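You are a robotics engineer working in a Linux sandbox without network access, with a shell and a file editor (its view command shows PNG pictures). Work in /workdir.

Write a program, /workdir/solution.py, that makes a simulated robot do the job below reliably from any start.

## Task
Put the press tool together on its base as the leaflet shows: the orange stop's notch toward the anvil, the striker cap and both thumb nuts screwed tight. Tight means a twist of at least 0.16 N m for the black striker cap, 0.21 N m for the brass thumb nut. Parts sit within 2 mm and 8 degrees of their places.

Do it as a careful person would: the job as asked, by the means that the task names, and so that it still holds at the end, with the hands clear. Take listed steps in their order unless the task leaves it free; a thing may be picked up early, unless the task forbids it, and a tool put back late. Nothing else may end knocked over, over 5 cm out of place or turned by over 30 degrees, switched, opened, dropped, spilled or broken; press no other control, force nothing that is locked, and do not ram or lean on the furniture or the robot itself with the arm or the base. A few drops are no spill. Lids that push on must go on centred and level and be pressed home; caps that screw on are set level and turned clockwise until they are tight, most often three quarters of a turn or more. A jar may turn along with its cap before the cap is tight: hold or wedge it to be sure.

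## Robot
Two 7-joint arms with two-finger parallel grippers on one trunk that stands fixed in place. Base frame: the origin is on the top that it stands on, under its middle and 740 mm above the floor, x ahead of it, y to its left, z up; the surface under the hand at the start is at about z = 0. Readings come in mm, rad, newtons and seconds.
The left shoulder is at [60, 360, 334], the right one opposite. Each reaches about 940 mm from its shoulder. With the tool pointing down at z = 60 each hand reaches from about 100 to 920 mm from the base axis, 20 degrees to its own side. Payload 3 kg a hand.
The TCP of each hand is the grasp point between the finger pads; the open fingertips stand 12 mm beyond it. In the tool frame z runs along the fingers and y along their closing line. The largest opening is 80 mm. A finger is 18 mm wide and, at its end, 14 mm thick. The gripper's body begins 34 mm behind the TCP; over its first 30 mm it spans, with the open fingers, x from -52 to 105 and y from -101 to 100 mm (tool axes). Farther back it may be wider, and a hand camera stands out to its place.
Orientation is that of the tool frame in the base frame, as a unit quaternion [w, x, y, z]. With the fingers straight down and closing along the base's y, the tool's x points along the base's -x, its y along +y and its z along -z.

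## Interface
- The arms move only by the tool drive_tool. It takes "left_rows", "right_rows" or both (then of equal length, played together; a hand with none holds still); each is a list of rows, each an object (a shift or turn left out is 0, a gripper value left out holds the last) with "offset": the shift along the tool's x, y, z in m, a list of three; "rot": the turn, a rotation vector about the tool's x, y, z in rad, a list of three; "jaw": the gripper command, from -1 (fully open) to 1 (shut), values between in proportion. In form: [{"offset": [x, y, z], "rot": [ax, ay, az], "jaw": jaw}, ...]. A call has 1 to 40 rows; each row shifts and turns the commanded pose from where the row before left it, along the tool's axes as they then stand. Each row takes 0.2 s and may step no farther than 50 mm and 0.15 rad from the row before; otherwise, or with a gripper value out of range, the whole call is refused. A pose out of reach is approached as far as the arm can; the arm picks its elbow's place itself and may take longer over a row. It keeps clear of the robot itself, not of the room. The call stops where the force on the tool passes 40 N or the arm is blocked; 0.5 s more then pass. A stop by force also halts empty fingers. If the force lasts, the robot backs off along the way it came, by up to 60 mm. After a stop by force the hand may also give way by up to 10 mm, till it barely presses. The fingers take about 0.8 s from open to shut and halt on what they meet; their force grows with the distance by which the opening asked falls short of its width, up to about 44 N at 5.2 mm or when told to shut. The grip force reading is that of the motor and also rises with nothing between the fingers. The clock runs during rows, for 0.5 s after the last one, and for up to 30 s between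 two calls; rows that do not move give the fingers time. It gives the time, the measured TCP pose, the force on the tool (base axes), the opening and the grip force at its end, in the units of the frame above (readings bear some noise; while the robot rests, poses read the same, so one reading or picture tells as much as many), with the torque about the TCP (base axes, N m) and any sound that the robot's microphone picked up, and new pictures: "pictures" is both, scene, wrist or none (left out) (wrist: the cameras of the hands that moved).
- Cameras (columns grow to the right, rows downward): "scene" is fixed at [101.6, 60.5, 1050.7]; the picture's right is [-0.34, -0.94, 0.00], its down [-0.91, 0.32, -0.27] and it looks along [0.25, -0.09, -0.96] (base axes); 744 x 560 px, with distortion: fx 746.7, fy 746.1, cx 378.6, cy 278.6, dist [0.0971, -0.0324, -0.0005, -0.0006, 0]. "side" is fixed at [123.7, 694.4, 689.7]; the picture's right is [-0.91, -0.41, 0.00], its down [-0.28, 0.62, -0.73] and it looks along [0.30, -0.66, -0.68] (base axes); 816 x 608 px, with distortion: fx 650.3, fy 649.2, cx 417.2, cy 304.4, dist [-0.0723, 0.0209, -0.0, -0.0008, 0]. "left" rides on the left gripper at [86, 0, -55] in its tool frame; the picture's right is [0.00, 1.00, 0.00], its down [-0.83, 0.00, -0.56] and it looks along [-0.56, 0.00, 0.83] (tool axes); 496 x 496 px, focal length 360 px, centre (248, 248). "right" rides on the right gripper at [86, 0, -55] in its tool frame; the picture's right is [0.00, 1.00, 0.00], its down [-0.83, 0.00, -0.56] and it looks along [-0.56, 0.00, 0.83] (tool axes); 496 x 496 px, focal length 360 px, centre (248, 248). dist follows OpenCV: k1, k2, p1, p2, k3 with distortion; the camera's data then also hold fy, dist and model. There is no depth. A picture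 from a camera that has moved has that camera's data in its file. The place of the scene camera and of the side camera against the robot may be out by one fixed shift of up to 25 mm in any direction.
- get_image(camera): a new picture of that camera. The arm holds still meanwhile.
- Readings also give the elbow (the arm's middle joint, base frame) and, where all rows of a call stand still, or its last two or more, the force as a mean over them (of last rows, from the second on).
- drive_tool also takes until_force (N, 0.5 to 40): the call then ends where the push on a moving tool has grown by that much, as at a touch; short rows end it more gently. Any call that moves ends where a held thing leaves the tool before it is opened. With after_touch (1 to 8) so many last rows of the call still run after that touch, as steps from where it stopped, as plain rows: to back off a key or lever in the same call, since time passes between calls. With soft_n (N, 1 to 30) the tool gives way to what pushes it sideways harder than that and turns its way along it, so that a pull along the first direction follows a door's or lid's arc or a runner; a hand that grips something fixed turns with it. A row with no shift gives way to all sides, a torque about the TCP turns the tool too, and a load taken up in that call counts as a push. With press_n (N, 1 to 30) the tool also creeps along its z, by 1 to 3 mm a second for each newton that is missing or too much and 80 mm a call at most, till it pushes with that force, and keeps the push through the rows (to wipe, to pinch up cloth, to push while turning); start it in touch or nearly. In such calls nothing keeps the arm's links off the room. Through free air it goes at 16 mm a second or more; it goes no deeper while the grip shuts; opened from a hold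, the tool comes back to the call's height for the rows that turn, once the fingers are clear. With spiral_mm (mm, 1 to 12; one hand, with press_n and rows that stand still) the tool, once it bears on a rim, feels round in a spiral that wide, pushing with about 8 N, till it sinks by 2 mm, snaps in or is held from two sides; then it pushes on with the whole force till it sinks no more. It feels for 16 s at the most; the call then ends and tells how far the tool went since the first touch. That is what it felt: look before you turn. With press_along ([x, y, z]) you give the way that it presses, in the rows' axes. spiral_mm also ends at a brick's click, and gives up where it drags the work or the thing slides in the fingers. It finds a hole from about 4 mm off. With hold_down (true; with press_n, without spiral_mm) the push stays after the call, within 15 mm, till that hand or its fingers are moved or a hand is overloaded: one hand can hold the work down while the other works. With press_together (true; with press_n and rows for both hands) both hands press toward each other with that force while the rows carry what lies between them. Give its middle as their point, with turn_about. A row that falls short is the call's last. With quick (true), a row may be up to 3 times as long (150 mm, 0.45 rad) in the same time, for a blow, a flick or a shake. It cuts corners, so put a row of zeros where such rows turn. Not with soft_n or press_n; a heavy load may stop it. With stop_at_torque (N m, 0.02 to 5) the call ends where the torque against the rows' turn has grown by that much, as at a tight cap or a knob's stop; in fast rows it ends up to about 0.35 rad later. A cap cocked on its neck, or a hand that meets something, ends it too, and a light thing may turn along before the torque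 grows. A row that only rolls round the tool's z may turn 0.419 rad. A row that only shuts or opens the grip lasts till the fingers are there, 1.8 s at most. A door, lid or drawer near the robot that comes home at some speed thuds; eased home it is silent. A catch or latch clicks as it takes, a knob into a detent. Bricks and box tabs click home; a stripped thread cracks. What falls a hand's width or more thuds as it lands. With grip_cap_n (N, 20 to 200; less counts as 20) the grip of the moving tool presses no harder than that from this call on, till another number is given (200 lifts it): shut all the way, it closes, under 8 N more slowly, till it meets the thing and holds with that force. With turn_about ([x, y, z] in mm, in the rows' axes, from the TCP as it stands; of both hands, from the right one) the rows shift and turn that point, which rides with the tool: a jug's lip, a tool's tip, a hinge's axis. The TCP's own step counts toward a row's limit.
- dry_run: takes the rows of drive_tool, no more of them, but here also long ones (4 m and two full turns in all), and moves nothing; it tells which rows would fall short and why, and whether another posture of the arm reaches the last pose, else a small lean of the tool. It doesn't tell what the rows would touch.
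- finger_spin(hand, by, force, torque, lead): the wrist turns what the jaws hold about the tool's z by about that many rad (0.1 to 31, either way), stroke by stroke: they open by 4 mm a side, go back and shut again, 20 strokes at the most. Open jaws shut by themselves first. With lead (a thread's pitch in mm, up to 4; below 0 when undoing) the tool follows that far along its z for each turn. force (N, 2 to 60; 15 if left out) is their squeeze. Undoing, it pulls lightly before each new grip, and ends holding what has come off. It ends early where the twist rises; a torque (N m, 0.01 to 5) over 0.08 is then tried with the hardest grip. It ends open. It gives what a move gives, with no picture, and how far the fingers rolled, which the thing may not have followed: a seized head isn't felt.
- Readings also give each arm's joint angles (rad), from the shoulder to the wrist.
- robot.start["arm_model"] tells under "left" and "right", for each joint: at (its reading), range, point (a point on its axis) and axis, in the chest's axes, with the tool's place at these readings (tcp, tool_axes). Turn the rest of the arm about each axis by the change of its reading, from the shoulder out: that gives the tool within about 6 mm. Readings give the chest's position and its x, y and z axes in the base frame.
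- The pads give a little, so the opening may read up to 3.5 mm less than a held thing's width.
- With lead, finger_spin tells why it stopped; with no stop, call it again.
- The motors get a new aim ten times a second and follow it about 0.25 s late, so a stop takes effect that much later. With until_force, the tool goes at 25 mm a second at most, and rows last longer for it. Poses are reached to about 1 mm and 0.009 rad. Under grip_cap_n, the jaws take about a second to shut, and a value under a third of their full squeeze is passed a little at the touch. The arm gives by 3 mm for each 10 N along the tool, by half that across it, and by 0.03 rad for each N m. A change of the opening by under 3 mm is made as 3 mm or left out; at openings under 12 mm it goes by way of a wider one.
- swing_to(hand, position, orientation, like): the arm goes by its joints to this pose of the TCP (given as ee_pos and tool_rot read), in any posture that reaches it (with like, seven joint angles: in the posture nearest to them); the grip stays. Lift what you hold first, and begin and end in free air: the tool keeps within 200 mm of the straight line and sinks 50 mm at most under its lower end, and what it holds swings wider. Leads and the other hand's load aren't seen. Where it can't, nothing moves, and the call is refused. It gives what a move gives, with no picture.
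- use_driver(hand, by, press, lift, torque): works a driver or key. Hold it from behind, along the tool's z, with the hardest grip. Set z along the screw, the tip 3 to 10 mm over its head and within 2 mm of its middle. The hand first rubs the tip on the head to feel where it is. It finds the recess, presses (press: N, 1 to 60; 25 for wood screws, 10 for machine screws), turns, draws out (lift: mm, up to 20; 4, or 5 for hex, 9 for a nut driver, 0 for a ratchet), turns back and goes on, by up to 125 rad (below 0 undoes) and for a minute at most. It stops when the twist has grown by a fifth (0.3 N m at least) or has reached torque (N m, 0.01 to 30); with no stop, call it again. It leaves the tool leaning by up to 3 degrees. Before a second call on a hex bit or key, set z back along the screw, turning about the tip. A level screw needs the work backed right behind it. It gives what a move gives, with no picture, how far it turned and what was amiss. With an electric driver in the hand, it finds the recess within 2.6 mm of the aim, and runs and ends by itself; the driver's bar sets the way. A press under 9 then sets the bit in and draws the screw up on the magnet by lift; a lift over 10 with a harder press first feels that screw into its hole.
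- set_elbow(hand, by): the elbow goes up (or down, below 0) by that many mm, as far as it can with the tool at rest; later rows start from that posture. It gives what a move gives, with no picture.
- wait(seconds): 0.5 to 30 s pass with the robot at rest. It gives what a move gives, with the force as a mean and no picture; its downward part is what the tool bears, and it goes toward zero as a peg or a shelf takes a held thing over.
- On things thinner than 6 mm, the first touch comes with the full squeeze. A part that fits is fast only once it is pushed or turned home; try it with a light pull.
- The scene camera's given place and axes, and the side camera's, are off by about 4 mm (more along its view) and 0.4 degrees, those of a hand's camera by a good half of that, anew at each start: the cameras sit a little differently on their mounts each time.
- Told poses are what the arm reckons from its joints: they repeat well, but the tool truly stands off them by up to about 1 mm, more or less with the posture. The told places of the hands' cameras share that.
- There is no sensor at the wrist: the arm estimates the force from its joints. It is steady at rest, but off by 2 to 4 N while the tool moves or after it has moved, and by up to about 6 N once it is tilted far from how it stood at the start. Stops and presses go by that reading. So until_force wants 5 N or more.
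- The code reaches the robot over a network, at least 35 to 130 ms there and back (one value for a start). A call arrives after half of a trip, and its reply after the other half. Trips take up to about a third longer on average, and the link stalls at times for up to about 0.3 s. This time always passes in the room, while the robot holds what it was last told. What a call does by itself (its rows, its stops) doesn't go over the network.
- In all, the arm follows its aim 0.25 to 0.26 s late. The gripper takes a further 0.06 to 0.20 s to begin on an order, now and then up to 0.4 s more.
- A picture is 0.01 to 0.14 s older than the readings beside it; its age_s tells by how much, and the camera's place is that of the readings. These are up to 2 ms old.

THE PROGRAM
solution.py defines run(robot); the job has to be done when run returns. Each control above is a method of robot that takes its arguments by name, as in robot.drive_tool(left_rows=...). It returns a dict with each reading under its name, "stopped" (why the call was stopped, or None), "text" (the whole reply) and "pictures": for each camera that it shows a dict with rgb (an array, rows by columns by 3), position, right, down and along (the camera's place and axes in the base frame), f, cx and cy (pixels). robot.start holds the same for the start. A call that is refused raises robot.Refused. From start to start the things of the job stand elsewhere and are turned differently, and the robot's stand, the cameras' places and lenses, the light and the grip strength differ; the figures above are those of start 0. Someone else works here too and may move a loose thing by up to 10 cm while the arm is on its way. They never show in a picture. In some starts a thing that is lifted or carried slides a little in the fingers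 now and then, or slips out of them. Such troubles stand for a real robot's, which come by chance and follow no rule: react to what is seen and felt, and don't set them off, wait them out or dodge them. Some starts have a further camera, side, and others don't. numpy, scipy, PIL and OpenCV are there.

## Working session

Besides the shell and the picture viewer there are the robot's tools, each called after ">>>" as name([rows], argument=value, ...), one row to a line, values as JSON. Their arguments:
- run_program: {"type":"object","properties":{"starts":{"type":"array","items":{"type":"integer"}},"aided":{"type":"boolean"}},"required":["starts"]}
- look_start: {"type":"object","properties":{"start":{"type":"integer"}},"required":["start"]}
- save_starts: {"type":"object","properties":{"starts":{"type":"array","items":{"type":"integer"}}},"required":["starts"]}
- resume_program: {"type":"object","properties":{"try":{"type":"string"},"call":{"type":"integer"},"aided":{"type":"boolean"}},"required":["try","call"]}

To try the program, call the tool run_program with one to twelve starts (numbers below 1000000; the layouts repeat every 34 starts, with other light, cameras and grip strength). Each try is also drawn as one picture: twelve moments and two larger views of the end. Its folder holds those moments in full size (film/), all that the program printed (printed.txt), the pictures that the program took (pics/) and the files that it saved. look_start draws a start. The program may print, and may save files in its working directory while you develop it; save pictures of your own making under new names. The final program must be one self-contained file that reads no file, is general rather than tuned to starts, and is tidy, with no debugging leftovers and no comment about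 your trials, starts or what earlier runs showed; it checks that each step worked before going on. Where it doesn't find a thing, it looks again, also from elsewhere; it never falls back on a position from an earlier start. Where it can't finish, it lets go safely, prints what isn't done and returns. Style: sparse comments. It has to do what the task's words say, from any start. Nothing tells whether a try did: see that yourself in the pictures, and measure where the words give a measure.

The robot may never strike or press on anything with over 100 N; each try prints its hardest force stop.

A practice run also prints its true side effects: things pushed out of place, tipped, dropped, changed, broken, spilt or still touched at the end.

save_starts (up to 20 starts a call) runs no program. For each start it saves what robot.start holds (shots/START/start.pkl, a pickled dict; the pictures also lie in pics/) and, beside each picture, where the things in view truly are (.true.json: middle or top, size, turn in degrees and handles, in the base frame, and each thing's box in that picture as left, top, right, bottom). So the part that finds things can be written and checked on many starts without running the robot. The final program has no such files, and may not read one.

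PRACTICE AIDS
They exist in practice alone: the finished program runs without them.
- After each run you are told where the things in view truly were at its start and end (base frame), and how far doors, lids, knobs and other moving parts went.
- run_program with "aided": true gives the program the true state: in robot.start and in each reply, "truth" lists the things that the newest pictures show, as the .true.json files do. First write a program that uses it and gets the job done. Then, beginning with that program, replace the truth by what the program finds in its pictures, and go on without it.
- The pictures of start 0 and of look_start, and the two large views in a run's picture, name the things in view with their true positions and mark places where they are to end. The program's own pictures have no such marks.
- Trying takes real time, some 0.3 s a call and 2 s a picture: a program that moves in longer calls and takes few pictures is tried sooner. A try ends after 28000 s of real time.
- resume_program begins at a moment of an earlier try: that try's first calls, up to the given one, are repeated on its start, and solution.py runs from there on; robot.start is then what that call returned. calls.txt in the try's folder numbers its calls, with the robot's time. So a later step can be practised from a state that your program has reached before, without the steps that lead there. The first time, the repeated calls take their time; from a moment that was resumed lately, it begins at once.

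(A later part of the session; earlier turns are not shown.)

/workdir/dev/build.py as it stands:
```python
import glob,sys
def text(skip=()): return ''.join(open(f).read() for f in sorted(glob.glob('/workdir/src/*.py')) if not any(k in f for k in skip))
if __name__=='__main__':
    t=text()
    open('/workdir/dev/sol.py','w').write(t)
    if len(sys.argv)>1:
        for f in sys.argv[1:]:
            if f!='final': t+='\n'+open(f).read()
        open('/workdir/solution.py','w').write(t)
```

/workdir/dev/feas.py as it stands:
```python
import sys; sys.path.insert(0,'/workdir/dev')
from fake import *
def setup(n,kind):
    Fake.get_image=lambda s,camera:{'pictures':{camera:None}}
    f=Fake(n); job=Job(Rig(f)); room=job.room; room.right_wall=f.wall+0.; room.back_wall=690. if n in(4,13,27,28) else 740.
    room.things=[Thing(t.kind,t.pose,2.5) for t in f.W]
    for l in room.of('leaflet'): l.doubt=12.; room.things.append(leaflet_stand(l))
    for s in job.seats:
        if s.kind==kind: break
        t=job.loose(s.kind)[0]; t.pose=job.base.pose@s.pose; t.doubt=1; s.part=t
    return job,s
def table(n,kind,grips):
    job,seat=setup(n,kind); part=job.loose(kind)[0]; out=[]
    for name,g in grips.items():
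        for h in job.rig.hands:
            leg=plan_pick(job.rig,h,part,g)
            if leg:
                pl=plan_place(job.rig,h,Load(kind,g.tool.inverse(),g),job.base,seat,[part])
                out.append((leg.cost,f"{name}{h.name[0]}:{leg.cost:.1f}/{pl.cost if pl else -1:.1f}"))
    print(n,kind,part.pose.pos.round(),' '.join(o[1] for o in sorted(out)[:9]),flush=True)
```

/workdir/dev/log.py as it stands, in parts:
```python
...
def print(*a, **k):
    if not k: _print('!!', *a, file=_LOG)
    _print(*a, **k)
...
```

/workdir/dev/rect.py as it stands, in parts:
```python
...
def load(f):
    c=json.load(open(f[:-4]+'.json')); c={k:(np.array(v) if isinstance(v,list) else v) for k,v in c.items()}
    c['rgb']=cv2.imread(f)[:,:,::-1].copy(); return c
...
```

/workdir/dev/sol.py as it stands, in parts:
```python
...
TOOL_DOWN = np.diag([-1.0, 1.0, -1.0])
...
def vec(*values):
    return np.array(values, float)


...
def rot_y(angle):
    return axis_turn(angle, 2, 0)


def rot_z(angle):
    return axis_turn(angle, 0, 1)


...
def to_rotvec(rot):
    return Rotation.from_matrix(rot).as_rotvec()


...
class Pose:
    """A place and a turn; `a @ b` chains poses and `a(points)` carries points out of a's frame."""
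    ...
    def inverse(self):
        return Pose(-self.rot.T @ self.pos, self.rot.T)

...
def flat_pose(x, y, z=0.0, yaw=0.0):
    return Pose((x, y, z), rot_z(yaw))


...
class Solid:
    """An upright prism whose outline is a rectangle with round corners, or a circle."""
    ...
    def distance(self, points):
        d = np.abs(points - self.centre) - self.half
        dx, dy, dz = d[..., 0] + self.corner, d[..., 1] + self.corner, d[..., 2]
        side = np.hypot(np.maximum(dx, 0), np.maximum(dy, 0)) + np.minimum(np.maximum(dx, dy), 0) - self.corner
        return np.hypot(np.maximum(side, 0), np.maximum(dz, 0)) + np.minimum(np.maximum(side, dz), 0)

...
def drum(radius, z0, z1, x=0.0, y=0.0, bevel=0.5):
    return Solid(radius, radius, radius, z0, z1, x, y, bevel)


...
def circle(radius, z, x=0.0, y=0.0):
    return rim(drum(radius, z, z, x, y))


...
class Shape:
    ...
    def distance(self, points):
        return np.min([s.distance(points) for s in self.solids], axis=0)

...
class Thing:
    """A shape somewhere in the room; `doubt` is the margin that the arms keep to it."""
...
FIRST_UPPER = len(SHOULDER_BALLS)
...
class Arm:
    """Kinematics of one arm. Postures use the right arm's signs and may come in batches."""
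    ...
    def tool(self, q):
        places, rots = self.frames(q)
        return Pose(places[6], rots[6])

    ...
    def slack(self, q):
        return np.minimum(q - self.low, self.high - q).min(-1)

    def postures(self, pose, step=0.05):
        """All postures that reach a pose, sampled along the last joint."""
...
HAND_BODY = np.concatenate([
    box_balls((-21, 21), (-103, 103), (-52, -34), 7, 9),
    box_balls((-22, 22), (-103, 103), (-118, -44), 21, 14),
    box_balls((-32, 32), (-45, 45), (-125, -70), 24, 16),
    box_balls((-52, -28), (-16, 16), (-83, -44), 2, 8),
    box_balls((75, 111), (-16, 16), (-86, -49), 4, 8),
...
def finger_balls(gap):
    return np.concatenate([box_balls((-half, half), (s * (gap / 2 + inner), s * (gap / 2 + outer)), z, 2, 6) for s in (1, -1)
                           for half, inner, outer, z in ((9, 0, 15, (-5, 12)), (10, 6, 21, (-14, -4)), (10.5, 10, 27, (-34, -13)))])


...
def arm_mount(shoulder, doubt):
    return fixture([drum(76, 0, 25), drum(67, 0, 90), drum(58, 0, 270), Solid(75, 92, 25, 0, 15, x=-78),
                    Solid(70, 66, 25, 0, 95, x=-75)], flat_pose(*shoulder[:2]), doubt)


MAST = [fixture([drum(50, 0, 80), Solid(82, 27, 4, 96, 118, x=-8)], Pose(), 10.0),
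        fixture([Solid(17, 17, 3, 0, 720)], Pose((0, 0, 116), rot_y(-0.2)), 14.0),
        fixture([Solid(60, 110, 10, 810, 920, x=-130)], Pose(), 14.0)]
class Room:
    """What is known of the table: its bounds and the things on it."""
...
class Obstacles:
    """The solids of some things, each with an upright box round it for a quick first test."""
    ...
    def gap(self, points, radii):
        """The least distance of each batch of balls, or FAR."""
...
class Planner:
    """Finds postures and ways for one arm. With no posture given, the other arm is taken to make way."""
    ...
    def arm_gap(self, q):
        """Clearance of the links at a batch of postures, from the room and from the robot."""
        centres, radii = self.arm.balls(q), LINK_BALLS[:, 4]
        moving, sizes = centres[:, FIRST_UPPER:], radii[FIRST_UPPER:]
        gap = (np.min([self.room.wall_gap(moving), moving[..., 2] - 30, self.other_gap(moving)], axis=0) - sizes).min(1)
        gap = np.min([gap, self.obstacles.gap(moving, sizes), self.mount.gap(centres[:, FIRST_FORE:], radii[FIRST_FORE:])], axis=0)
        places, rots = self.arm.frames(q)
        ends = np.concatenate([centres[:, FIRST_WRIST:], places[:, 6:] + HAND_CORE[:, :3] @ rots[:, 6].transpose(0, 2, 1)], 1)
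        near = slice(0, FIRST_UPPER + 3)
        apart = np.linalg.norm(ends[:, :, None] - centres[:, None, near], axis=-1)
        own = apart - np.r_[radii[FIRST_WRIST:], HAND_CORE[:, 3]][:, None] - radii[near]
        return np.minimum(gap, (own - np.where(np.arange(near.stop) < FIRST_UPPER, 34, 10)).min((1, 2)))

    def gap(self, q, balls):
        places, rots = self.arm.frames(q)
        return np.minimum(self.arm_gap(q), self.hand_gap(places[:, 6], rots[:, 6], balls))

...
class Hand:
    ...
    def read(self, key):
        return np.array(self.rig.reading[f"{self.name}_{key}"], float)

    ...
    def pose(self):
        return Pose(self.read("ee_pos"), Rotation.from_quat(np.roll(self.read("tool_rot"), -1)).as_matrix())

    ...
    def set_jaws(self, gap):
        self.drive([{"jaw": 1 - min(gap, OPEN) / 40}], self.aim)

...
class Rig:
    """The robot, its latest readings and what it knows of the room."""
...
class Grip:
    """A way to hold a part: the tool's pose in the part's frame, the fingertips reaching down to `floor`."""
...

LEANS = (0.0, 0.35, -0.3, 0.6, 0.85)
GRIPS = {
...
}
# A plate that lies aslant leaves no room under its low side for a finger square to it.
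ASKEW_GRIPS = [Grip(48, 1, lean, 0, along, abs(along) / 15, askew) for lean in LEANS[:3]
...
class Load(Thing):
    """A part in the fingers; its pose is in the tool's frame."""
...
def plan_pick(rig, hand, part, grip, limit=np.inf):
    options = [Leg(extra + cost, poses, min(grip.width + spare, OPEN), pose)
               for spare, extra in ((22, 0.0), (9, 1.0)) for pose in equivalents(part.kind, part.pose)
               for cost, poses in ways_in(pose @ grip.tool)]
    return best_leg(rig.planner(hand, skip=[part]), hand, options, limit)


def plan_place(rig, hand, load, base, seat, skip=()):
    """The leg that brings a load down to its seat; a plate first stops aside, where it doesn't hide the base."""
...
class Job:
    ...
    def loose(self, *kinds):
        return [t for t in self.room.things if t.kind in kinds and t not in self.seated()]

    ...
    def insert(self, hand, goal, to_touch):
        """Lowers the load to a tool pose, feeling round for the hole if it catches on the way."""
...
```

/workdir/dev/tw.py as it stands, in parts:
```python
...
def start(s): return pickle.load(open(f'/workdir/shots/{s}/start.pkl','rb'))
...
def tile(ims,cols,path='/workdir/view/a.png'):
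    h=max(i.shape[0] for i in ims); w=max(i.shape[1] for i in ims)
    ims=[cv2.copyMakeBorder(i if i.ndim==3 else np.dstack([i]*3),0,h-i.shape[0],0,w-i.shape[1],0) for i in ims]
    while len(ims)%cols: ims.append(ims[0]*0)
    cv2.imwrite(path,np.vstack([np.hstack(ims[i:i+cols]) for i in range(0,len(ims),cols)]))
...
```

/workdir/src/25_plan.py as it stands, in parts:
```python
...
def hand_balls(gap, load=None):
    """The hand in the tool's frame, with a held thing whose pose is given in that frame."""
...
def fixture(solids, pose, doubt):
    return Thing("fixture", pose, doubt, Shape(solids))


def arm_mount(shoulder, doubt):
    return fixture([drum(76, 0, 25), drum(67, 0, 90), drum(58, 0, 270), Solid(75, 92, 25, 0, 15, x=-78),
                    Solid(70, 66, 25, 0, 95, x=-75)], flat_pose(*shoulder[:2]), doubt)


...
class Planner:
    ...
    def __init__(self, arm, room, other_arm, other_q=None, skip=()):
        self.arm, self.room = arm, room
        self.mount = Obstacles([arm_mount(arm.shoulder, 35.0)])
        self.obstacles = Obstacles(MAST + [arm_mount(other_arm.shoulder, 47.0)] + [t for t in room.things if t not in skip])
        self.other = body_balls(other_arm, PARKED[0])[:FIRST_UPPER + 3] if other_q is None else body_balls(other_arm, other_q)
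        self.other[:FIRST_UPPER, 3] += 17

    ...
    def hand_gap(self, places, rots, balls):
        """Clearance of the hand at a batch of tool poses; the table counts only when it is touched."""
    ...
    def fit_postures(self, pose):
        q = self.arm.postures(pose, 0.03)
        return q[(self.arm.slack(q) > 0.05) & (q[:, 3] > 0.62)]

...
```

>>> run_program(starts=[2], aided=true)

```text
start 2: the program ran to its end; ended at 3 s after 36 calls; force stops 0; side effects: none; picture: runs/013_start2/film.png
truly, at the start (base frame, mm): press tool base middle [352.0, -446.0, 61.0], turned -84.0 degrees; brass anvil middle [383.0, -632.0, 11.0], turned -88.0 degrees; steel dowel middle [335.0, -699.0, 23.0], turned -115.0 degrees; steel dowel middle [319.0, -736.0, 23.0], turned -115.0 degrees; orange back stop middle [461.0, -294.0, 6.0], turned 58.0 degrees; black stop collar middle [210.0, -375.0, 13.0], turned -154.0 degrees; blue die spring middle [134.0, -632.0, 16.0], turned -75.0 degrees; black stop collar middle [469.0, -589.0, 13.0], turned 97.0 degrees; blue die spring middle [465.0, -402.0, 16.0], turned -81.0 degrees; silver stripper plate middle [237.0, -140.0, 18.0], turned -88.0 degrees; red top plate middle [410.0, -269.0, 18.0], turned 174.0 degrees; steel punch middle [105.0, -743.0, 34.0], turned 52.0 degrees; black striker cap middle [486.0, -724.0, 16.0], turned -35.0 degrees; brass thumb nut middle [133.0, -456.0, 8.0], turned -130.0 degrees; brass thumb nut middle [220.0, -446.0, 8.0], turned -27.0 degrees; yellow flat plunger middle [368.0, 37.0, 21.0], turned -90.0 degrees
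truly, at the end (base frame, mm): press tool base middle [352.0, -446.0, 61.0], turned -84.0 degrees; brass anvil middle [383.0, -632.0, 11.0], turned -88.0 degrees; steel dowel middle [335.0, -699.0, 23.0], turned -115.0 degrees; steel dowel middle [319.0, -736.0, 23.0], turned -115.0 degrees; orange back stop middle [461.0, -294.0, 6.0], turned 58.0 degrees; black stop collar middle [210.0, -375.0, 13.0], turned -154.0 degrees; blue die spring middle [134.0, -632.0, 16.0], turned -75.0 degrees; black stop collar middle [469.0, -589.0, 13.0], turned 97.0 degrees; blue die spring middle [465.0, -402.0, 16.0], turned -81.0 degrees; silver stripper plate middle [237.0, -140.0, 18.0], turned -88.0 degrees; red top plate middle [410.0, -269.0, 18.0], turned 174.0 degrees; steel punch middle [105.0, -743.0, 34.0], turned 52.0 degrees; black striker cap middle [486.0, -724.0, 16.0], turned -35.0 degrees; brass thumb nut middle [133.0, -456.0, 8.0], turned -130.0 degrees; brass thumb nut middle [220.0, -446.0, 8.0], turned -27.0 degrees; yellow flat plunger middle [368.0, 37.0, 21.0], turned -90.0 degrees
```

```bash
cd /workdir; cut -c1-420 runs/013_start2/out.txt
```

```text
0 0 105 cam radial 191 z [ 0.  0. -1.] right hand would fall short: row 1 (row 1: joint 2, 4 at its end (1 is at the shoulder); short by 230.0 mm and 1.082 rad; no clear posture reaches the last pose from here)
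0 0 120 cam radial 206 z [ 0.  0. -1.] right hand would fall short: row 1 (row 1: joint 2, 4 at its end (1 is at the shoulder); short by 217.0 mm and 1.047 rad; no clear posture reaches the last pose from here; it does with the tool turned by [0.419, 0.314, 0.0] rad about the base axes)
0 0 135 cam radial 221 z [ 0.  0. -1.] right hand would fall short: row 1 (row 1: joint 2, 4 at its end (1 is at the shoulder); short by 207.0 mm and 1.012 rad; no clear posture reaches the last pose from here; it does with the tool turned by [0.209, 0.157, 0.0] rad about the base axes)
0 0 150 cam radial 236 z [ 0.  0. -1.] right hand would fall short: row 1 (row 1: joint 2, 4 at its end (1 is at the shoulder); short by 195.0 mm and 0.96 rad; another posture of the arm reaches the last pose)
0 0 180 cam radial 266 z [ 0.  0. -1.] right hand would fall short: row 1 (row 1: joint 2, 4 at its end (1 is at the shoulder); short by 164.0 mm and 0.82 rad; another posture of the arm reaches the last pose)
0 3.1 105 cam radial 19 z [ 0.  0. -1.] right hand would fall short: row 1 (row 1: joint 2, 4 at its end (1 is at the shoulder); short by 231.0 mm and 0.454 rad; no clear posture reaches the last pose from here)
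0 3.1 120 cam radial 34 z [ 0.  0. -1.] right hand would fall short: row 1 (row 1: joint 2, 4 at its end (1 is at the shoulder); short by 219.0 mm and 0.436 rad; no clear posture reaches the last pose from here)
0 3.1 135 cam radial 49 z [ 0.  0. -1.] right hand would fall short: row 1 (row 1: joint 4 at its end (1 is at the shoulder); short by 210.0 mm and 0.419 rad; no clear posture reaches the last pose from here)
0 3.1 150 cam radial 64 z [ 0.  0. -1.] right hand would fall short: row 1 (row 1: joint 2, 4 at its end (1 is at the shoulder); short by 195.0 mm and 0.401 rad; no clear posture reaches the last pose from here)
0 3.1 180 cam radial 94 z [ 0.  0. -1.] right hand would fall short: row 1 (row 1: joint 4 at its end (1 is at the shoulder); short by 167.0 mm and 0.367 rad; no clear posture reaches the last pose from here; it does with the tool turned by [0.07, 0.524, 0.0] rad about the base axes)
0.35 3.1 105 cam radial 43 z [-0.21  0.27 -0.94] right hand would fall short: row 1 (row 1: joint 2, 4 at its end (1 is at the shoulder); short by 177.0 mm and 0.367 rad; no clear posture reaches the last pose from here)
0.35 3.1 120 cam radial 58 z [-0.21  0.27 -0.94] right hand would fall short: row 1 (row 1: joint 2, 4 at its end (1 is at the shoulder); short by 160.0 mm and 0.349 rad; no clear posture reaches the last pose from here; it does with the tool turned by [0.419, 0.314, 0.0] rad about the base axes)
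0.35 3.1 135 cam radial 73 z [-0.21  0.27 -0.94] right hand would fall short: row 1 (row 1: joint 2, 4 at its end (1 is at the shoulder); short by 135.0 mm and 0.279 rad; no clear posture reaches the last pose from here; it does with the tool turned by [0.087, 0.506, 0.122] rad about the base axes)
0.35 3.1 150 cam radial 88 z [-0.21  0.27 -0.94] right hand would fall short: row 1 (row 1: joint 2, 4 at its end (1 is at the shoulder); short by 104.0 mm and 0.227 rad; no clear posture reaches the last pose from here; it does with the tool turned by [0.209, 0.157, 0.0] rad about the base axes)
0.35 3.1 180 cam radial 118 z [-0.21  0.27 -0.94] every row is in reach
0.6 3.1 105 cam radial 65 z [-0.34  0.45 -0.83] right hand would fall short: row 1 (row 1: the arm would meet the robot's body; short by 61.0 mm and 0.14 rad; no clear posture reaches the last pose from here; it does with the tool turned by [0.419, 0.314, 0.0] rad about the base axes)
0.6 3.1 120 cam radial 80 z [-0.34  0.45 -0.83] right hand would fall short: row 1 (row 1: the arm would meet the robot's body; short by 56.0 mm and 0.122 rad; no clear posture reaches the last pose from here; it does with the tool turned by [0.209, 0.157, 0.0] rad about the base axes)
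0.6 3.1 135 cam radial 95 z [-0.34  0.45 -0.83] right hand would fall short: row 1 (row 1: the arm would meet the robot's body; short by 31.0 mm and 0.07 rad; no clear posture reaches the last pose from here; it does with the tool turned by [0.052, 0.227, 0.105] rad about the base axes)
0.6 3.1 150 cam radial 110 z [-0.34  0.45 -0.83] every row is in reach
0.6 3.1 180 cam radial 140 z [-0.34  0.45 -0.83] every row is in reach
0.85 3.1 105 cam radial 90 z [-0.46  0.6  -0.66] right hand would fall short: row 1 (row 1: the arm would meet the robot's body; short by 41.0 mm and 0.105 rad; no clear posture reaches the last pose from here; it does with the tool turned by [0.07, 0.209, 0.14] rad about the base axes)
0.85 3.1 120 cam radial 105 z [-0.46  0.6  -0.66] right hand would fall short: row 1 (row 1: the arm would meet the robot's body; short by 6.0 mm and 0.017 rad; no clear posture reaches the last pose from here; it does with the tool turned by [0.07, 0.209, 0.14] rad about the base axes)
0.85 3.1 135 cam radial 120 z [-0.46  0.6  -0.66] every row is in reach
0.85 3.1 150 cam radial 135 z [-0.46  0.6  -0.66] every row is in reach
0.85 3.1 180 cam radial 165 z [-0.46  0.6  -0.66] every row is in reach
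-0.3 0 105 cam radial 203 z [-0.18  0.24 -0.96] right hand would fall short: row 1 (row 1: joint 4, 7 at its end (1 is at the shoulder); short by 171.0 mm and 0.82 rad; no clear posture reaches the last pose from here; it does with the tool turned by [0.419, 0.314, 0.0] rad about the base axes)
-0.3 0 120 cam radial 218 z [-0.18  0.24 -0.96] right hand would fall short: row 1 (row 1: joint 4, 7 at its end (1 is at the shoulder); short by 156.0 mm and 0.768 rad; no clear posture reaches the last pose from here; it does with the tool turned by [0.209, 0.157, 0.0] rad about the base axes)
-0.3 0 135 cam radial 233 z [-0.18  0.24 -0.96] right hand would fall short: row 1 (row 1: joint 4, 7 at its end (1 is at the shoulder); short by 140.0 mm and 0.681 rad; another posture of the arm reaches the last pose)
-0.3 0 150 cam radial 248 z [-0.18  0.24 -0.96] right hand would fall short: row 1 (row 1: joint 4, 7 at its end (1 is at the shoulder); short by 120.0 mm and 0.611 rad; another posture of the arm reaches the last pose)
-0.3 0 180 cam radial 278 z [-0.18  0.24 -0.96] right hand would fall short: row 1 (row 1: joint 4, 7 at its end (1 is at the shoulder); short by 74.0 mm and 0.384 rad; another posture of the arm reaches the last pose)
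-0.5 0 105 cam radial 207 z [-0.29  0.38 -0.88] right hand would fall short: row 1 (row 1: joint 4, 7 at its end (1 is at the shoulder); short by 126.0 mm and 0.593 rad; no clear posture reaches the last pose from here; it does with the tool turned by [0.209, 0.157, 0.0] rad about the base axes)
-0.5 0 120 cam radial 222 z [-0.29  0.38 -0.88] right hand would fall short: row 1 (row 1: joint 4, 7 at its end (1 is at the shoulder); short by 103.0 mm and 0.506 rad; another posture of the arm reaches the last pose)
-0.5 0 135 cam radial 237 z [-0.29  0.38 -0.88] right hand would fall short: row 1 (row 1: joint 4, 7 at its end (1 is at the shoulder); short by 75.0 mm and 0.367 rad; another posture of the arm reaches the last pose)
-0.5 0 150 cam radial 252 z [-0.29  0.38 -0.88] right hand would fall short: row 1 (row 1: joint 4, 7 at its end (1 is at the shoulder); short by 28.0 mm and 0.14 rad; another posture of the arm reaches the last pose)
-0.5 0 180 cam radial 282 z [-0.29  0.38 -0.88] every row is in reach
```

```bash
cd /workdir; python3 dev/build.py dev/log.py; cat > /tmp/t1.py <<'E'
import sys; sys.path.insert(0,'/workdir/dev')
from feas import *
def table2(n,kind,xy,grips):
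    job,seat=setup(n,kind); part=min(job.loose(kind),key=lambda t:np.linalg.norm(t.pose.pos[:2]-xy)); out=[]
    for name,g in grips.items():
        for h in job.rig.hands:
            leg=plan_pick(job.rig,h,part,g)
            if leg:
                pl=plan_place(job.rig,h,Load(kind,g.tool.inverse(),g),job.base,seat,[part])
                out.append((leg.cost,f"{name}{h.name[0]}:{leg.cost:.1f}/{pl.cost if pl else -1:.1f}"))
    print(n,kind,part.pose.pos.round(),' '.join(o[1] for o in sorted(out)[:12]),flush=True)
if __name__=='__main__':
  L=(-.4,-.5,-.6,-.75,.6,.85,.95,1.05,1.2)
  for n,xy in ((2,(133,-456)),(21,(143,-448)),(23,(179,-333)),(13,(83,-53))):
    table2(n,'nut',xy,{f'{l},{f}':Grip(32,f,l) for l in L for f in (6,9)})
  table2(4,'punch',(141,-281),{f'{l}':Grip(20,57,l) for l in L})
  table2(22,'stop',(158,261),{f'{l},{y:.1f},{a}':Grip(w,f,l,y,a) for l in L+(0,.35,-.3) for w,f,y,a in [(72,4,y,0) for y in(1.57,-1.57)]+[(22,4,y,a) for y in(0,3.14) for a in(24,-24,30,-30)]})
E
OMP_NUM_THREADS=1 python3 /tmp/t1.py
```

```text
2 nut [ 133. -456.    0.] 
21 nut [ 143. -448.    0.] 
23 nut [ 179. -333.    0.] 1.05,9r:3.0/1.0 0.95,9r:3.2/1.0 0.95,6r:3.3/1.0
13 nut [ 83. -53.   0.] -0.6,6l:2.8/0.8 -0.6,9l:2.8/0.8 0.95,9l:3.4/1.0 0.95,6l:3.8/1.1 -0.6,6r:4.6/0.9 -0.6,9r:4.6/0.9 0.95,9r:4.6/0.7 0.95,6r:4.7/0.7
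4 punch [ 141. -281.    0.] 
22 stop [158. 261.   0.] 0.85,1.6,0l:3.4/1.3 -0.4,-1.6,0l:4.7/1.6 -0.5,-1.6,0l:5.6/-1.0
```

```bash
cd /workdir; cat > dev/oracle.py <<'E'
import sys; sys.path.insert(0,'/workdir/dev')
from fake import *
S0=start(2); arms={h:Arm(S0['arm_model'][h],S0['chest position']) for h in('left','right')}
arm,other=arms['right'],arms['left']
room=Room(); room.right_wall=-5000; room.back_wall=5000
qo=np.array(S0['left_joint angles'])*other.signs
OWN=Obstacles([arm_mount(arm.shoulder,0.)]); OTH=Obstacles([arm_mount(other.shoulder,0.)]); MS=Obstacles([Thing('m',t.pose,0.,t.shape) for t in MAST])
def feats(tool,gap=42):
    b=lambda O,B:O.gap(tool(B[:,:3])[None],B[:,3])[0]
    F=finger_balls(gap); f=dict(own=b(OWN,HAND_BODY),ownf=b(OWN,F),mast=b(MS,HAND_BODY),mastf=b(MS,F),oth=b(OTH,HAND_BODY),othf=b(OTH,F))
    q=arm.postures(tool,.03); q=q[(arm.slack(q)>.05)&(q[:,3]>.62)]
    if not len(q): f['arm']=-99; return f,q
    P=Planner(arm,room,other,qo); g=P.arm_gap(q); f['arm']=g.max(); return f,q[g.argmax()]
if __name__=='__main__':
    import sol; sol.FAR=60.
    OWN=Obstacles([arm_mount(arm.shoulder,0.)]); OTH=Obstacles([arm_mount(other.shoulder,0.)]); MS=Obstacles([Thing('m',t.pose,0.,t.shape) for t in MAST])
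    rng=np.random.default_rng(1); want=dict(own=130,ownf=40,mast=110,mastf=30,oth=70,othf=20,arm=130); out=[]
    import time; t0=time.time()
    while any(want.values()) and time.time()-t0<400:
        c=rng.choice([k for k,v in want.items() if v]); ctr=dict(o=arm.shoulder,m=vec(0,0,0),a=arm.shoulder)[c[0]] if c[:2]!='ot' else other.shoulder
        R=rng.uniform(60,260) if c[-1]!='f' else rng.uniform(60,135); phi=rng.uniform(-1.4,1.4) if c[:2]!='ot' else rng.uniform(-1.6,.2)
        z=rng.choice([20,25,35,65,110,130,160]) if c[-1]!='f' else rng.choice([20,25,35,65]); lean=rng.choice([0,0,.35,-.3,-.5,.6,.85,1.05,-.7])
        tool=Pose((ctr[0]+R*np.cos(phi),ctr[1]+R*np.sin(phi),z),rot_z(rng.uniform(0,6.3))@TOOL_DOWN@rot_y(lean))
        O=dict(own=OWN,mas=MS,oth=OTH).get(c[:3]); B=finger_balls(42) if c[-1]=='f' else HAND_BODY
        if O:
            g=O.gap(tool(B[:,:3])[None],B[:,3])[0]
            if not (0<g<(50 if c=='oth' else 38 if c[-1]!='f' else 25)): continue
        f,q=feats(tool); ok=dict(own=26 if c=='ownf' else 35,ownf=10,mast=25,mastf=10,oth=40 if c=='othf' else 47,othf=15,arm=0)
        if all(f[k]>ok[k] for k in ok if k!=c) and (c!='arm' or -28<f['arm']<6): want[c]-=1; out.append((c,tool.pos,tool.rot,lean,f,q))
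    print(want); pickle.dump(out,open('/tmp/queries.pkl','wb'))
E
OMP_NUM_THREADS=1 python3 dev/oracle.py
cat > dev/exp5.py <<'E'


def run(robot):
    import pickle
    rig = Rig(robot); hand = rig.hands[1]; out = open('out.txt', 'w', buffering=1)
    hand.set_jaws(42)
    for i, (c, pos, rot, lean, f, q) in enumerate(pickle.load(open('/tmp/queries.pkl', 'rb'))):
        ch = hand.pose.inverse() @ Pose(pos, rot)
        try: r = robot.dry_run(right_rows=[{'offset': (ch.pos / 1000).tolist(), 'rot': to_rotvec(ch.rot).tolist()}])['text'].replace('\n', ' | ')
        except robot.Refused as e: r = 'REF ' + str(e)
        print(i, r, file=out)
E
python3 dev/build.py dev/exp5.py
```

```text
{'own': 0, 'ownf': 0, 'mast': 0, 'mastf': 0, 'oth': 0, 'othf': 0, 'arm': 0}
```

>>> run_program(starts=[2], aided=true)

```text
start 2: the program ran to its end; ended at 29 s after 531 calls; force stops 0; side effects: none; picture: runs/014_start2/film.png
truly, at the start (base frame, mm): press tool base middle [352.0, -446.0, 61.0], turned -84.0 degrees; brass anvil middle [383.0, -632.0, 11.0], turned -88.0 degrees; steel dowel middle [335.0, -699.0, 23.0], turned -115.0 degrees; steel dowel middle [319.0, -736.0, 23.0], turned -115.0 degrees; orange back stop middle [461.0, -294.0, 6.0], turned 58.0 degrees; black stop collar middle [210.0, -375.0, 13.0], turned -154.0 degrees; blue die spring middle [134.0, -632.0, 16.0], turned -75.0 degrees; black stop collar middle [469.0, -589.0, 13.0], turned 97.0 degrees; blue die spring middle [465.0, -402.0, 16.0], turned -81.0 degrees; silver stripper plate middle [237.0, -140.0, 18.0], turned -88.0 degrees; red top plate middle [410.0, -269.0, 18.0], turned 174.0 degrees; steel punch middle [105.0, -743.0, 34.0], turned 52.0 degrees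; black striker cap middle [486.0, -724.0, 16.0], turned -35.0 degrees; brass thumb nut middle [133.0, -456.0, 8.0], turned -130.0 degrees; brass thumb nut middle [220.0, -446.0, 8.0], turned -27.0 degrees; yellow flat plunger middle [368.0, 37.0, 21.0], turned -90.0 degrees
truly, at the end (base frame, mm): press tool base middle [352.0, -446.0, 61.0], turned -84.0 degrees; brass anvil middle [383.0, -632.0, 11.0], turned -88.0 degrees; steel dowel middle [335.0, -699.0, 23.0], turned -115.0 degrees; steel dowel middle [319.0, -736.0, 23.0], turned -115.0 degrees; orange back stop middle [461.0, -294.0, 6.0], turned 58.0 degrees; black stop collar middle [210.0, -375.0, 13.0], turned -154.0 degrees; blue die spring middle [134.0, -632.0, 16.0], turned -75.0 degrees; black stop collar middle [469.0, -589.0, 13.0], turned 97.0 degrees; blue die spring middle [465.0, -402.0, 16.0], turned -81.0 degrees; silver stripper plate middle [237.0, -140.0, 18.0], turned -88.0 degrees; red top plate middle [410.0, -269.0, 18.0], turned 174.0 degrees; steel punch middle [105.0, -743.0, 34.0], turned 52.0 degrees; black striker cap middle [486.0, -724.0, 16.0], turned -35.0 degrees; brass thumb nut middle [133.0, -456.0, 8.0], turned -130.0 degrees; brass thumb nut middle [220.0, -446.0, 8.0], turned -27.0 degrees; yellow flat plunger middle [368.0, 37.0, 21.0], turned -90.0 degrees
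```

```bash
cd /workdir; cat > /tmp/t2.py <<'E'
import pickle,numpy as np,collections
Q=pickle.load(open('/tmp/queries.pkl','rb')); L=open('/workdir/runs/014_start2/out.txt').read().strip().split('\n')
ok=['every row' in l or 'another posture' in l for l in L]
for c in ('own','ownf','mast','mastf','oth','othf','arm'):
    R=sorted((q[4][c],o) for q,o in zip(Q,ok) if q[0]==c)
    print(c,' '.join(f"{g:.0f}{'+' if o else '-'}" for g,o in R))
E
python3 /tmp/t2.py
```

```text
own 0- 1- 1- 1- 1- 2- 3- 3- 3- 4- 4- 4- 4- 4- 5- 5- 5- 5- 5- 5- 6- 6- 7- 7- 7- 7- 7- 8- 8- 9- 9- 9- 10- 10- 11- 11- 11- 12- 12- 12- 12- 13- 14- 14- 15- 15- 16- 16- 16- 16- 16+ 17- 17- 17- 17- 17- 17- 17- 17- 17- 17- 18- 19- 19+ 21+ 22- 22- 22- 22- 22- 23- 23- 23- 24- 24- 24- 24- 24- 25- 25+ 25- 25- 25+ 25- 26- 26- 26- 27- 27- 27- 27- 28- 28- 28+ 28- 28- 28+ 29- 30+ 30- 30- 30+ 30+ 30+ 31- 31- 31+ 32- 32+ 32+ 32- 32+ 32+ 33+ 33+ 33+ 33+ 33+ 34- 34+ 35- 35+ 35+ 36+ 36+ 36+ 37- 37+ 38- 38+
ownf 1- 2- 2- 10- 10- 10- 11- 12- 13+ 13- 14- 14- 14- 14- 15- 15- 15- 15- 16- 16- 16- 16+ 17- 17- 17- 18- 18+ 19- 19+ 19+ 20- 21- 22- 23+ 23- 24- 24+ 24- 24- 25+
mast 0+ 1+ 1+ 1+ 1+ 1+ 1+ 2+ 2+ 2+ 3+ 3+ 3+ 3+ 4+ 4+ 4+ 4+ 4+ 6+ 6+ 7+ 7+ 7+ 8+ 9+ 10+ 10+ 11+ 11+ 11+ 11+ 12+ 12+ 12+ 12+ 13+ 13+ 13+ 15+ 16+ 16+ 17+ 17+ 18+ 18+ 19+ 19+ 19+ 20+ 20+ 20+ 21+ 21+ 21+ 23+ 23+ 24+ 24+ 24+ 24+ 25+ 25+ 25+ 25+ 25+ 26+ 26+ 27+ 27+ 27+ 28+ 28+ 28+ 28+ 28+ 28+ 28+ 29+ 29+ 29+ 29+ 30+ 30+ 30+ 30+ 31+ 32+ 32+ 32+ 32+ 33+ 33- 34+ 34+ 34+ 34+ 35+ 35+ 35+ 35+ 35+ 36+ 36+ 36+ 36+ 37+ 37+ 38+ 38+
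mastf 1+ 4+ 4+ 7+ 8+ 10+ 12+ 14- 16+ 17+ 17+ 18+ 18+ 19+ 19+ 20+ 20+ 21+ 21+ 21+ 22+ 22+ 22+ 23+ 23+ 23+ 23+ 23+ 24+ 24+
oth 1- 2- 3- 6- 6- 6- 6- 11- 11- 11- 12- 13- 14- 14- 14- 15- 16- 16- 16- 17+ 17- 17- 19- 20+ 20- 21- 22- 22- 22+ 25- 25- 25- 26- 26- 27+ 27- 27+ 28- 29- 30+ 30- 30+ 31- 35- 36+ 36+ 36+ 37+ 37- 38+ 39+ 41+ 42+ 43+ 43+ 43+ 44+ 44+ 45+ 45+ 45+ 45+ 46+ 47+ 47+ 47+ 48+ 49+ 49+ 49+
othf 9- 17+ 19- 19- 19+ 19+ 20+ 20+ 21- 21- 21+ 22+ 23- 23+ 23- 23- 24- 25- 25- 25-
arm -27- -27+ -27- -27- -27+ -26+ -25- -25- -25+ -24- -24+ -24- -24+ -23- -23- -23- -23- -23+ -23+ -23- -23- -23+ -23+ -23+ -23- -21- -21+ -21+ -21+ -21+ -21+ -20- -19+ -19+ -19+ -19- -18+ -18- -17- -17+ -17- -17- -17+ -17+ -17+ -16+ -16+ -15+ -15+ -14+ -14- -14- -13+ -13+ -13+ -12+ -12+ -12+ -11+ -11+ -10+ -10+ -10+ -10+ -9+ -8+ -8+ -8+ -8+ -8+ -8+ -7+ -7+ -7+ -7+ -7+ -7+ -6+ -6+ -6+ -6+ -5+ -5+ -5+ -5+ -5+ -4+ -4+ -4+ -4+ -3+ -3+ -3+ -3+ -3+ -3+ -3+ -2+ -2+ -2+ -1+ -1+ -0- -0+ -0+ -0+ 1+ 1+ 1+ 2+ 2+ 2+ 2+ 2+ 2+ 2+ 2+ 4+ 4+ 4+ 5+ 5+ 5+ 5+ 5+ 5+ 5+ 5+ 6+ 6+
```

```bash
cd /workdir; cat > /tmp/t2.py <<'E'
import sys; sys.path.insert(0,'/workdir/dev')
from oracle import *
import matplotlib
E
python3 -c "import matplotlib" ; cat > /tmp/t2.py <<'E'
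import sys; sys.path.insert(0,'/workdir/dev')
from oracle import *
Q=pickle.load(open('/tmp/queries.pkl','rb')); L=open('/workdir/runs/014_start2/out.txt').read().strip().split('\n')
ok=['every row' in l or 'another posture' in l for l in L]
B=np.r_[HAND_BODY,finger_balls(42)]
ims=[]
for cats,sh in ((('own','ownf','arm'),arm.shoulder),(('oth','othf'),other.shoulder)):
    im=np.full((900,700,3),255,np.uint8); k=3
    px=lambda r,z:(int(r*k),int(880-z*k))
    for r,z0,z1 in((76,0,25),(67,0,90),(58,0,270)): cv2.rectangle(im,px(0,z0),px(r,z1),(200,200,200),-1)
    for r in range(0,230,10): cv2.line(im,px(r,0),px(r,290),(235,235,235) if r%50 else (150,150,150))
    for z in range(0,300,10): cv2.line(im,px(0,z),px(230,z),(235,235,235) if z%50 else (150,150,150))
    M=arm_mount(sh,0.)
    for want in(True,False):
      for q,o in zip(Q,ok):
        if q[0] in cats and o==want:
            p=Pose(q[1],q[2])(B[:,:3]); r=np.hypot(*(p-sh)[:,:2].T)-B[:,3]
            if o:
                for a,b in zip(r,p[:,2]):
                    if a<130: cv2.circle(im,px(a,b),1,(0,170,0),-1)
            elif q[0]!='arm':
                i=(M.distance(p)-B[:,3]).argmin(); ang=np.degrees(np.arctan2(*(p[i]-sh)[1::-1]))
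                if q[4][q[0]]>12: cv2.circle(im,px(r[i],p[i,2]),3,(0,0,255) if i<len(HAND_BODY) else (255,0,0),-1); cv2.putText(im,'%d'%ang,px(r[i]+1,p[i,2]),0,.3,(0,0,0))
    ims.append(im)
tile(ims,2)
E
python3 /tmp/t2.py
```

```text
Traceback (most recent call last):
  File "<string>", line 1, in <module>
    import matplotlib
ModuleNotFoundError: No module named 'matplotlib'
```

View /workdir/view/a.png

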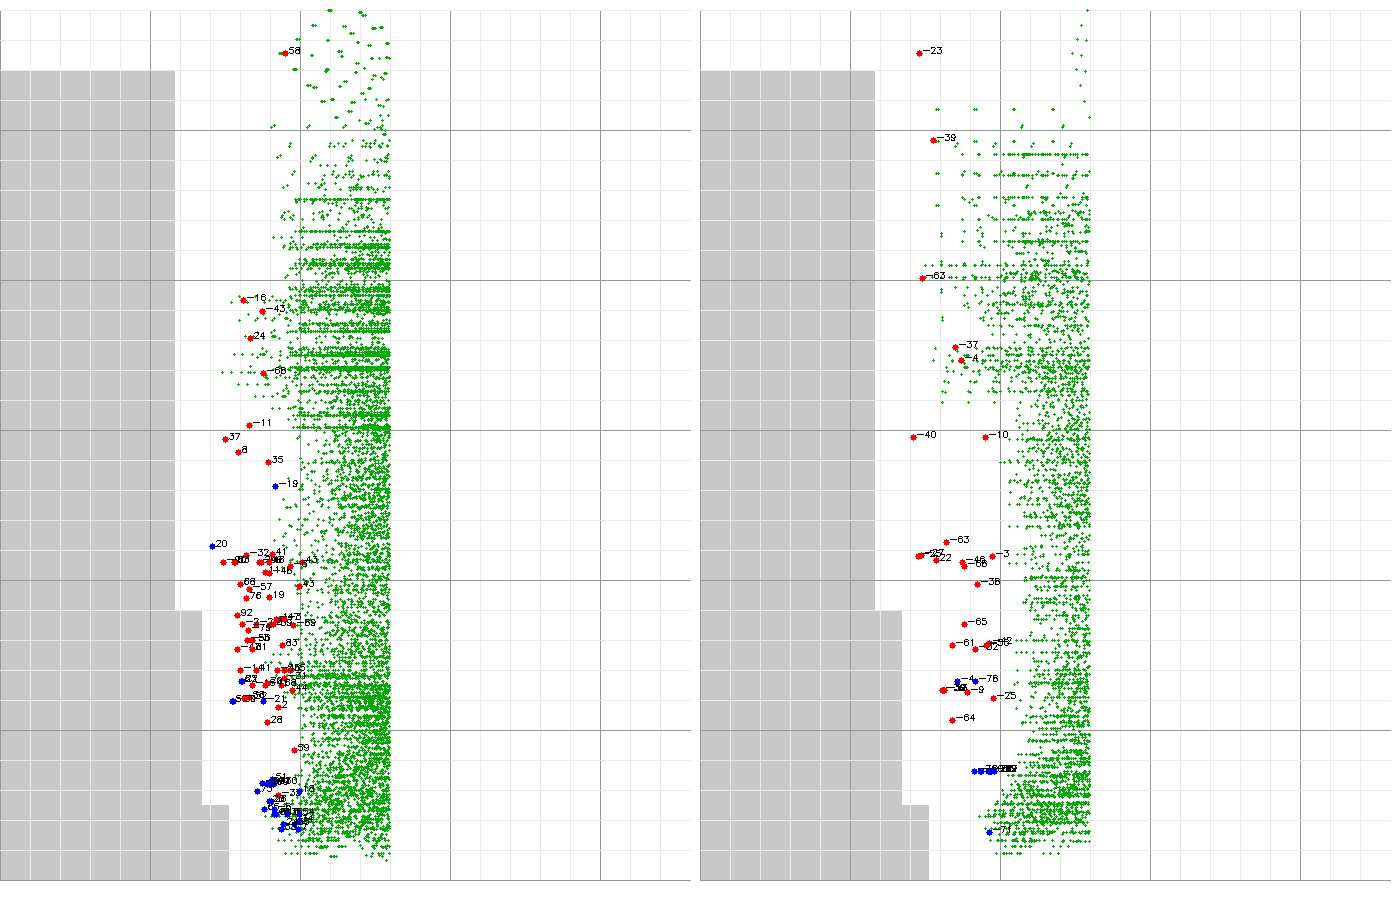

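```bash
cd /workdir; python3 - <<'E'
p='src/25_plan.py'; s=open(p).read()
s=s.replace('''    return fixture([drum(76, 0, 25), drum(67, 0, 90), drum(58, 0, 270), Solid(75, 92, 25, 0, 15, x=-78),
                    Solid(70, 66, 25, 0, 95, x=-75)], flat_pose(*shoulder[:2]), doubt)''','''    return fixture([drum(74, 0, 135), drum(62, 0, 270), Solid(75, 92, 25, 0, 15, x=-78), Solid(70, 70, 25, 0, 95, x=-75)],
                   flat_pose(*shoulder[:2]), doubt)''')
s=s.replace("arm_mount(arm.shoulder, 35.0)","arm_mount(arm.shoulder, 25.0)").replace("arm_mount(other_arm.shoulder, 47.0)","arm_mount(other_arm.shoulder, 29.0)")
open(p,'w').write(s)
E
python3 dev/build.py; cat > /tmp/t2.py <<'E'
import sys; sys.path.insert(0,'/workdir/dev')
from oracle import *
Q=pickle.load(open('/tmp/queries.pkl','rb')); L=open('/workdir/runs/014_start2/out.txt').read().strip().split('\n')
ok=['every row' in l or 'another posture' in l for l in L]
P=Planner(arm,room,other,qo); R=collections.defaultdict(list)
for q,o in zip(Q,ok):
    tool=Pose(q[1],q[2]); h=P.hand_gap(tool.pos[None],tool.rot[None],hand_balls(42))[0]; qs=P.fit_postures(tool); a=P.arm_gap(qs).max() if len(qs) else -99
    if q[0][:3]!='mas': R['hand' if h<a else 'arm'].append((min(h,a),o))
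for c,r in R.items(): print(c,' '.join(f"{g:.0f}{'+' if o else '-'}" for g,o in sorted(r) if -16<g<9))
E
python3 /tmp/t2.py
```

```text
hand -16- -16- -15- -15- -15- -15- -14- -14- -14- -13- -13- -13+ -13- -13- -13- -12- -12- -12- -12- -12- -12+ -12+ -12+ -12+ -12+ -12- -12- -12- -11- -11- -11- -11- -11- -11- -11+ -11+ -10- -10- -10+ -10+ -10- -10- -9- -9- -9- -9- -9- -9- -9- -9- -9+ -9- -8- -8- -8- -8- -8- -8- -8- -8- -7- -7- -7- -7- -7- -7- -7- -7- -7- -7+ -7+ -7+ -7+ -7+ -7+ -7- -7- -7+ -7- -6- -6- -6- -6- -6- -6- -6+ -6- -6- -6- -6+ -5- -5- -5- -5- -5- -5- -5- -5+ -4+ -4- -4+ -4+ -4- -4- -4+ -4- -4+ -4- -4+ -3+ -3- -3+ -3- -3- -3+ -3- -3- -2- -2- -2- -2- -2+ -2+ -2+ -2+ -2+ -2+ -2+ -2+ -2+ -2- -2- -2+ -2+ -1- -1- -1+ -1+ -1+ -0+ 0+ 0+ 0+ 0+ 1+ 1+ 1+ 1+ 1+ 2+ 2+ 2- 3+ 3+ 3+ 3+ 3+ 3+ 4+ 4+ 4+ 4+ 4+ 5+ 5+ 6- 6+ 7+ 8+ 9+
arm -16+ -16+ -15+ -15+ -15+ -14+ -14- -13+ -13+ -13+ -12+ -12+ -12+ -11+ -10+ -10+ -10+ -10+ -9+ -8+ -8+ -8+ -8+ -8+ -8+ -7+ -7+ -7+ -7+ -7+ -7+ -6+ -6+ -6+ -6+ -5+ -5+ -5+ -5+ -5+ -4+ -4+ -3+ -3+ -3+ -3+ -3+ -3+ -3+ -3+ -2+ -2+ -2+ -1+ -1+ -0+ -0+ -0+ 1+ 1+ 1+ 2+ 2+ 2+ 2+ 2+ 2+ 2+ 4+ 4+ 4+ 5+ 5+ 5+ 5+ 5+ 6+ 6+
```

```bash
cd /workdir; python3 - <<'E'
p='src/25_plan.py'; s=open(p).read()
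s=s.replace("np.where(np.arange(near.stop) < FIRST_UPPER, 34, 10)","np.where(np.arange(near.stop) < FIRST_UPPER, 27, 10)")
open(p,'w').write(s)
p='src/60_carry.py'; s=open(p).read()
a=s.index('LEANS = (0.0'); b=s.index('# A plate that lies aslant')
s=s[:a]+'''def leaning(width, floor, **how):
    """A grip at each lean that keeps the hand off the table."""
    grips = [Grip(width, floor, lean, **how) for lean in (0.0, 0.35, -0.3, 0.6, -0.45, 0.85, -0.56, 0.95, -0.7, 1.1)]
    return [grip for grip in grips if (grip.tool(HAND_BODY[:, :3])[:, 2] - HAND_BODY[:, 3]).min() > 2.5]


LEANS = (0.0, 0.35, -0.3)
GRIPS = {
    "anvil": leaning(30, 12),
    "dowel": leaning(8, 18),
    "stop": [grip for yaw in (np.pi / 2, -np.pi / 2) for grip in leaning(72, 2, yaw=yaw)]
    + [grip for yaw in (0, np.pi) for along in (24, -24) for grip in leaning(22, 2, yaw=yaw, along=along, cost=1.0)],
    "collar": leaning(26, 14),
    "stripper": [grip for along in (-2, 25, -25, 46, -46, 66, -66) for grip in leaning(36, 1, along=along, cost=abs(along) / 20)],
    "spring": leaning(26, 20),
    "plate": [grip for along in (0, 25, -25, 46, -46) for grip in leaning(46, 2, along=along, cost=abs(along) / 15)]
    + [grip for k in range(6) for grip in leaning(27.6, 15, yaw=k * np.pi / 6, cost=4.0)[:6]],
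    "punch": leaning(20, 57),
    "cap": leaning(38, 5),
    "nut": leaning(32, 6),
}
'''+s[b:]
open(p,'w').write(s)
E
python3 dev/build.py dev/log.py; python3 -c "
import sys; sys.path.insert(0,'dev')
from sol import *
print({k:len(v) for k,v in GRIPS.items()})"; export OMP_NUM_THREADS=1; (timeout 570 python3 dev/blind.py 2 21 23 4 7 > /tmp/a.txt 2>&1 &  timeout 570 python3 dev/blind.py 13 22 32 31 15 > /tmp/b.txt 2>&1; wait); cat /tmp/a.txt /tmp/b.txt
```

```text
{'anvil': 8, 'dowel': 9, 'stop': 36, 'collar': 8, 'stripper': 42, 'spring': 10, 'plate': 66, 'punch': 10, 'cap': 8, 'nut': 8}
2 39s swings 64 rests 1 picks 14 worst 6.2 refused 0 Giving up: search | Not done: nut | 
21 48s swings 59 rests 0 picks 13 worst 6.3 refused 0 Giving up: search | Not done: nut | 
23 37s swings 69 rests 1 picks 15 worst 7.0 refused 0 The press tool is together. | 
4 40s swings 77 rests 0 picks 14 worst 7.5 refused 0 The press tool is together. | 
7 41s swings 62 rests 0 picks 14 worst 10.6 refused 0 The press tool is together. | 
13 47s swings 69 rests 0 picks 14 worst 8.6 refused 0 The press tool is together. | 
22 35s swings 67 rests 0 picks 14 worst 7.7 refused 0 The press tool is together. | 
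32 18s swings 22 rests 4 picks 8 worst 5.4 refused 0 the stop is not in the fingers; trying again | Giving up: search | Not done: stop, collar, collar, stripper, spring, spring, plate, punch, cap, nut, nut | 
31 68s swings 11 rests 4 picks 4 worst 8.7 refused 0 ft arm finds no clear way; trying again | the left arm finds no clear way; trying again | the left arm finds no clear way; trying again | Giving up: the anvil could not be put in its place | Not done: anvil, dowel, dowel, stop, collar, collar, stripper, spring, spring, plate, punch, cap, nut, nut | 
15 52s swings 53 rests 1 picks 13 worst 7.0 refused 0 p; trying again | no hand can turn the cap; trying again | no hand can turn the cap; trying again | no hand can turn the cap; trying again | no hand can turn the cap; trying again | no hand can turn the cap; trying again | Giving up: the cap could not be put in its place | Not done: cap, nut, nut | 
```

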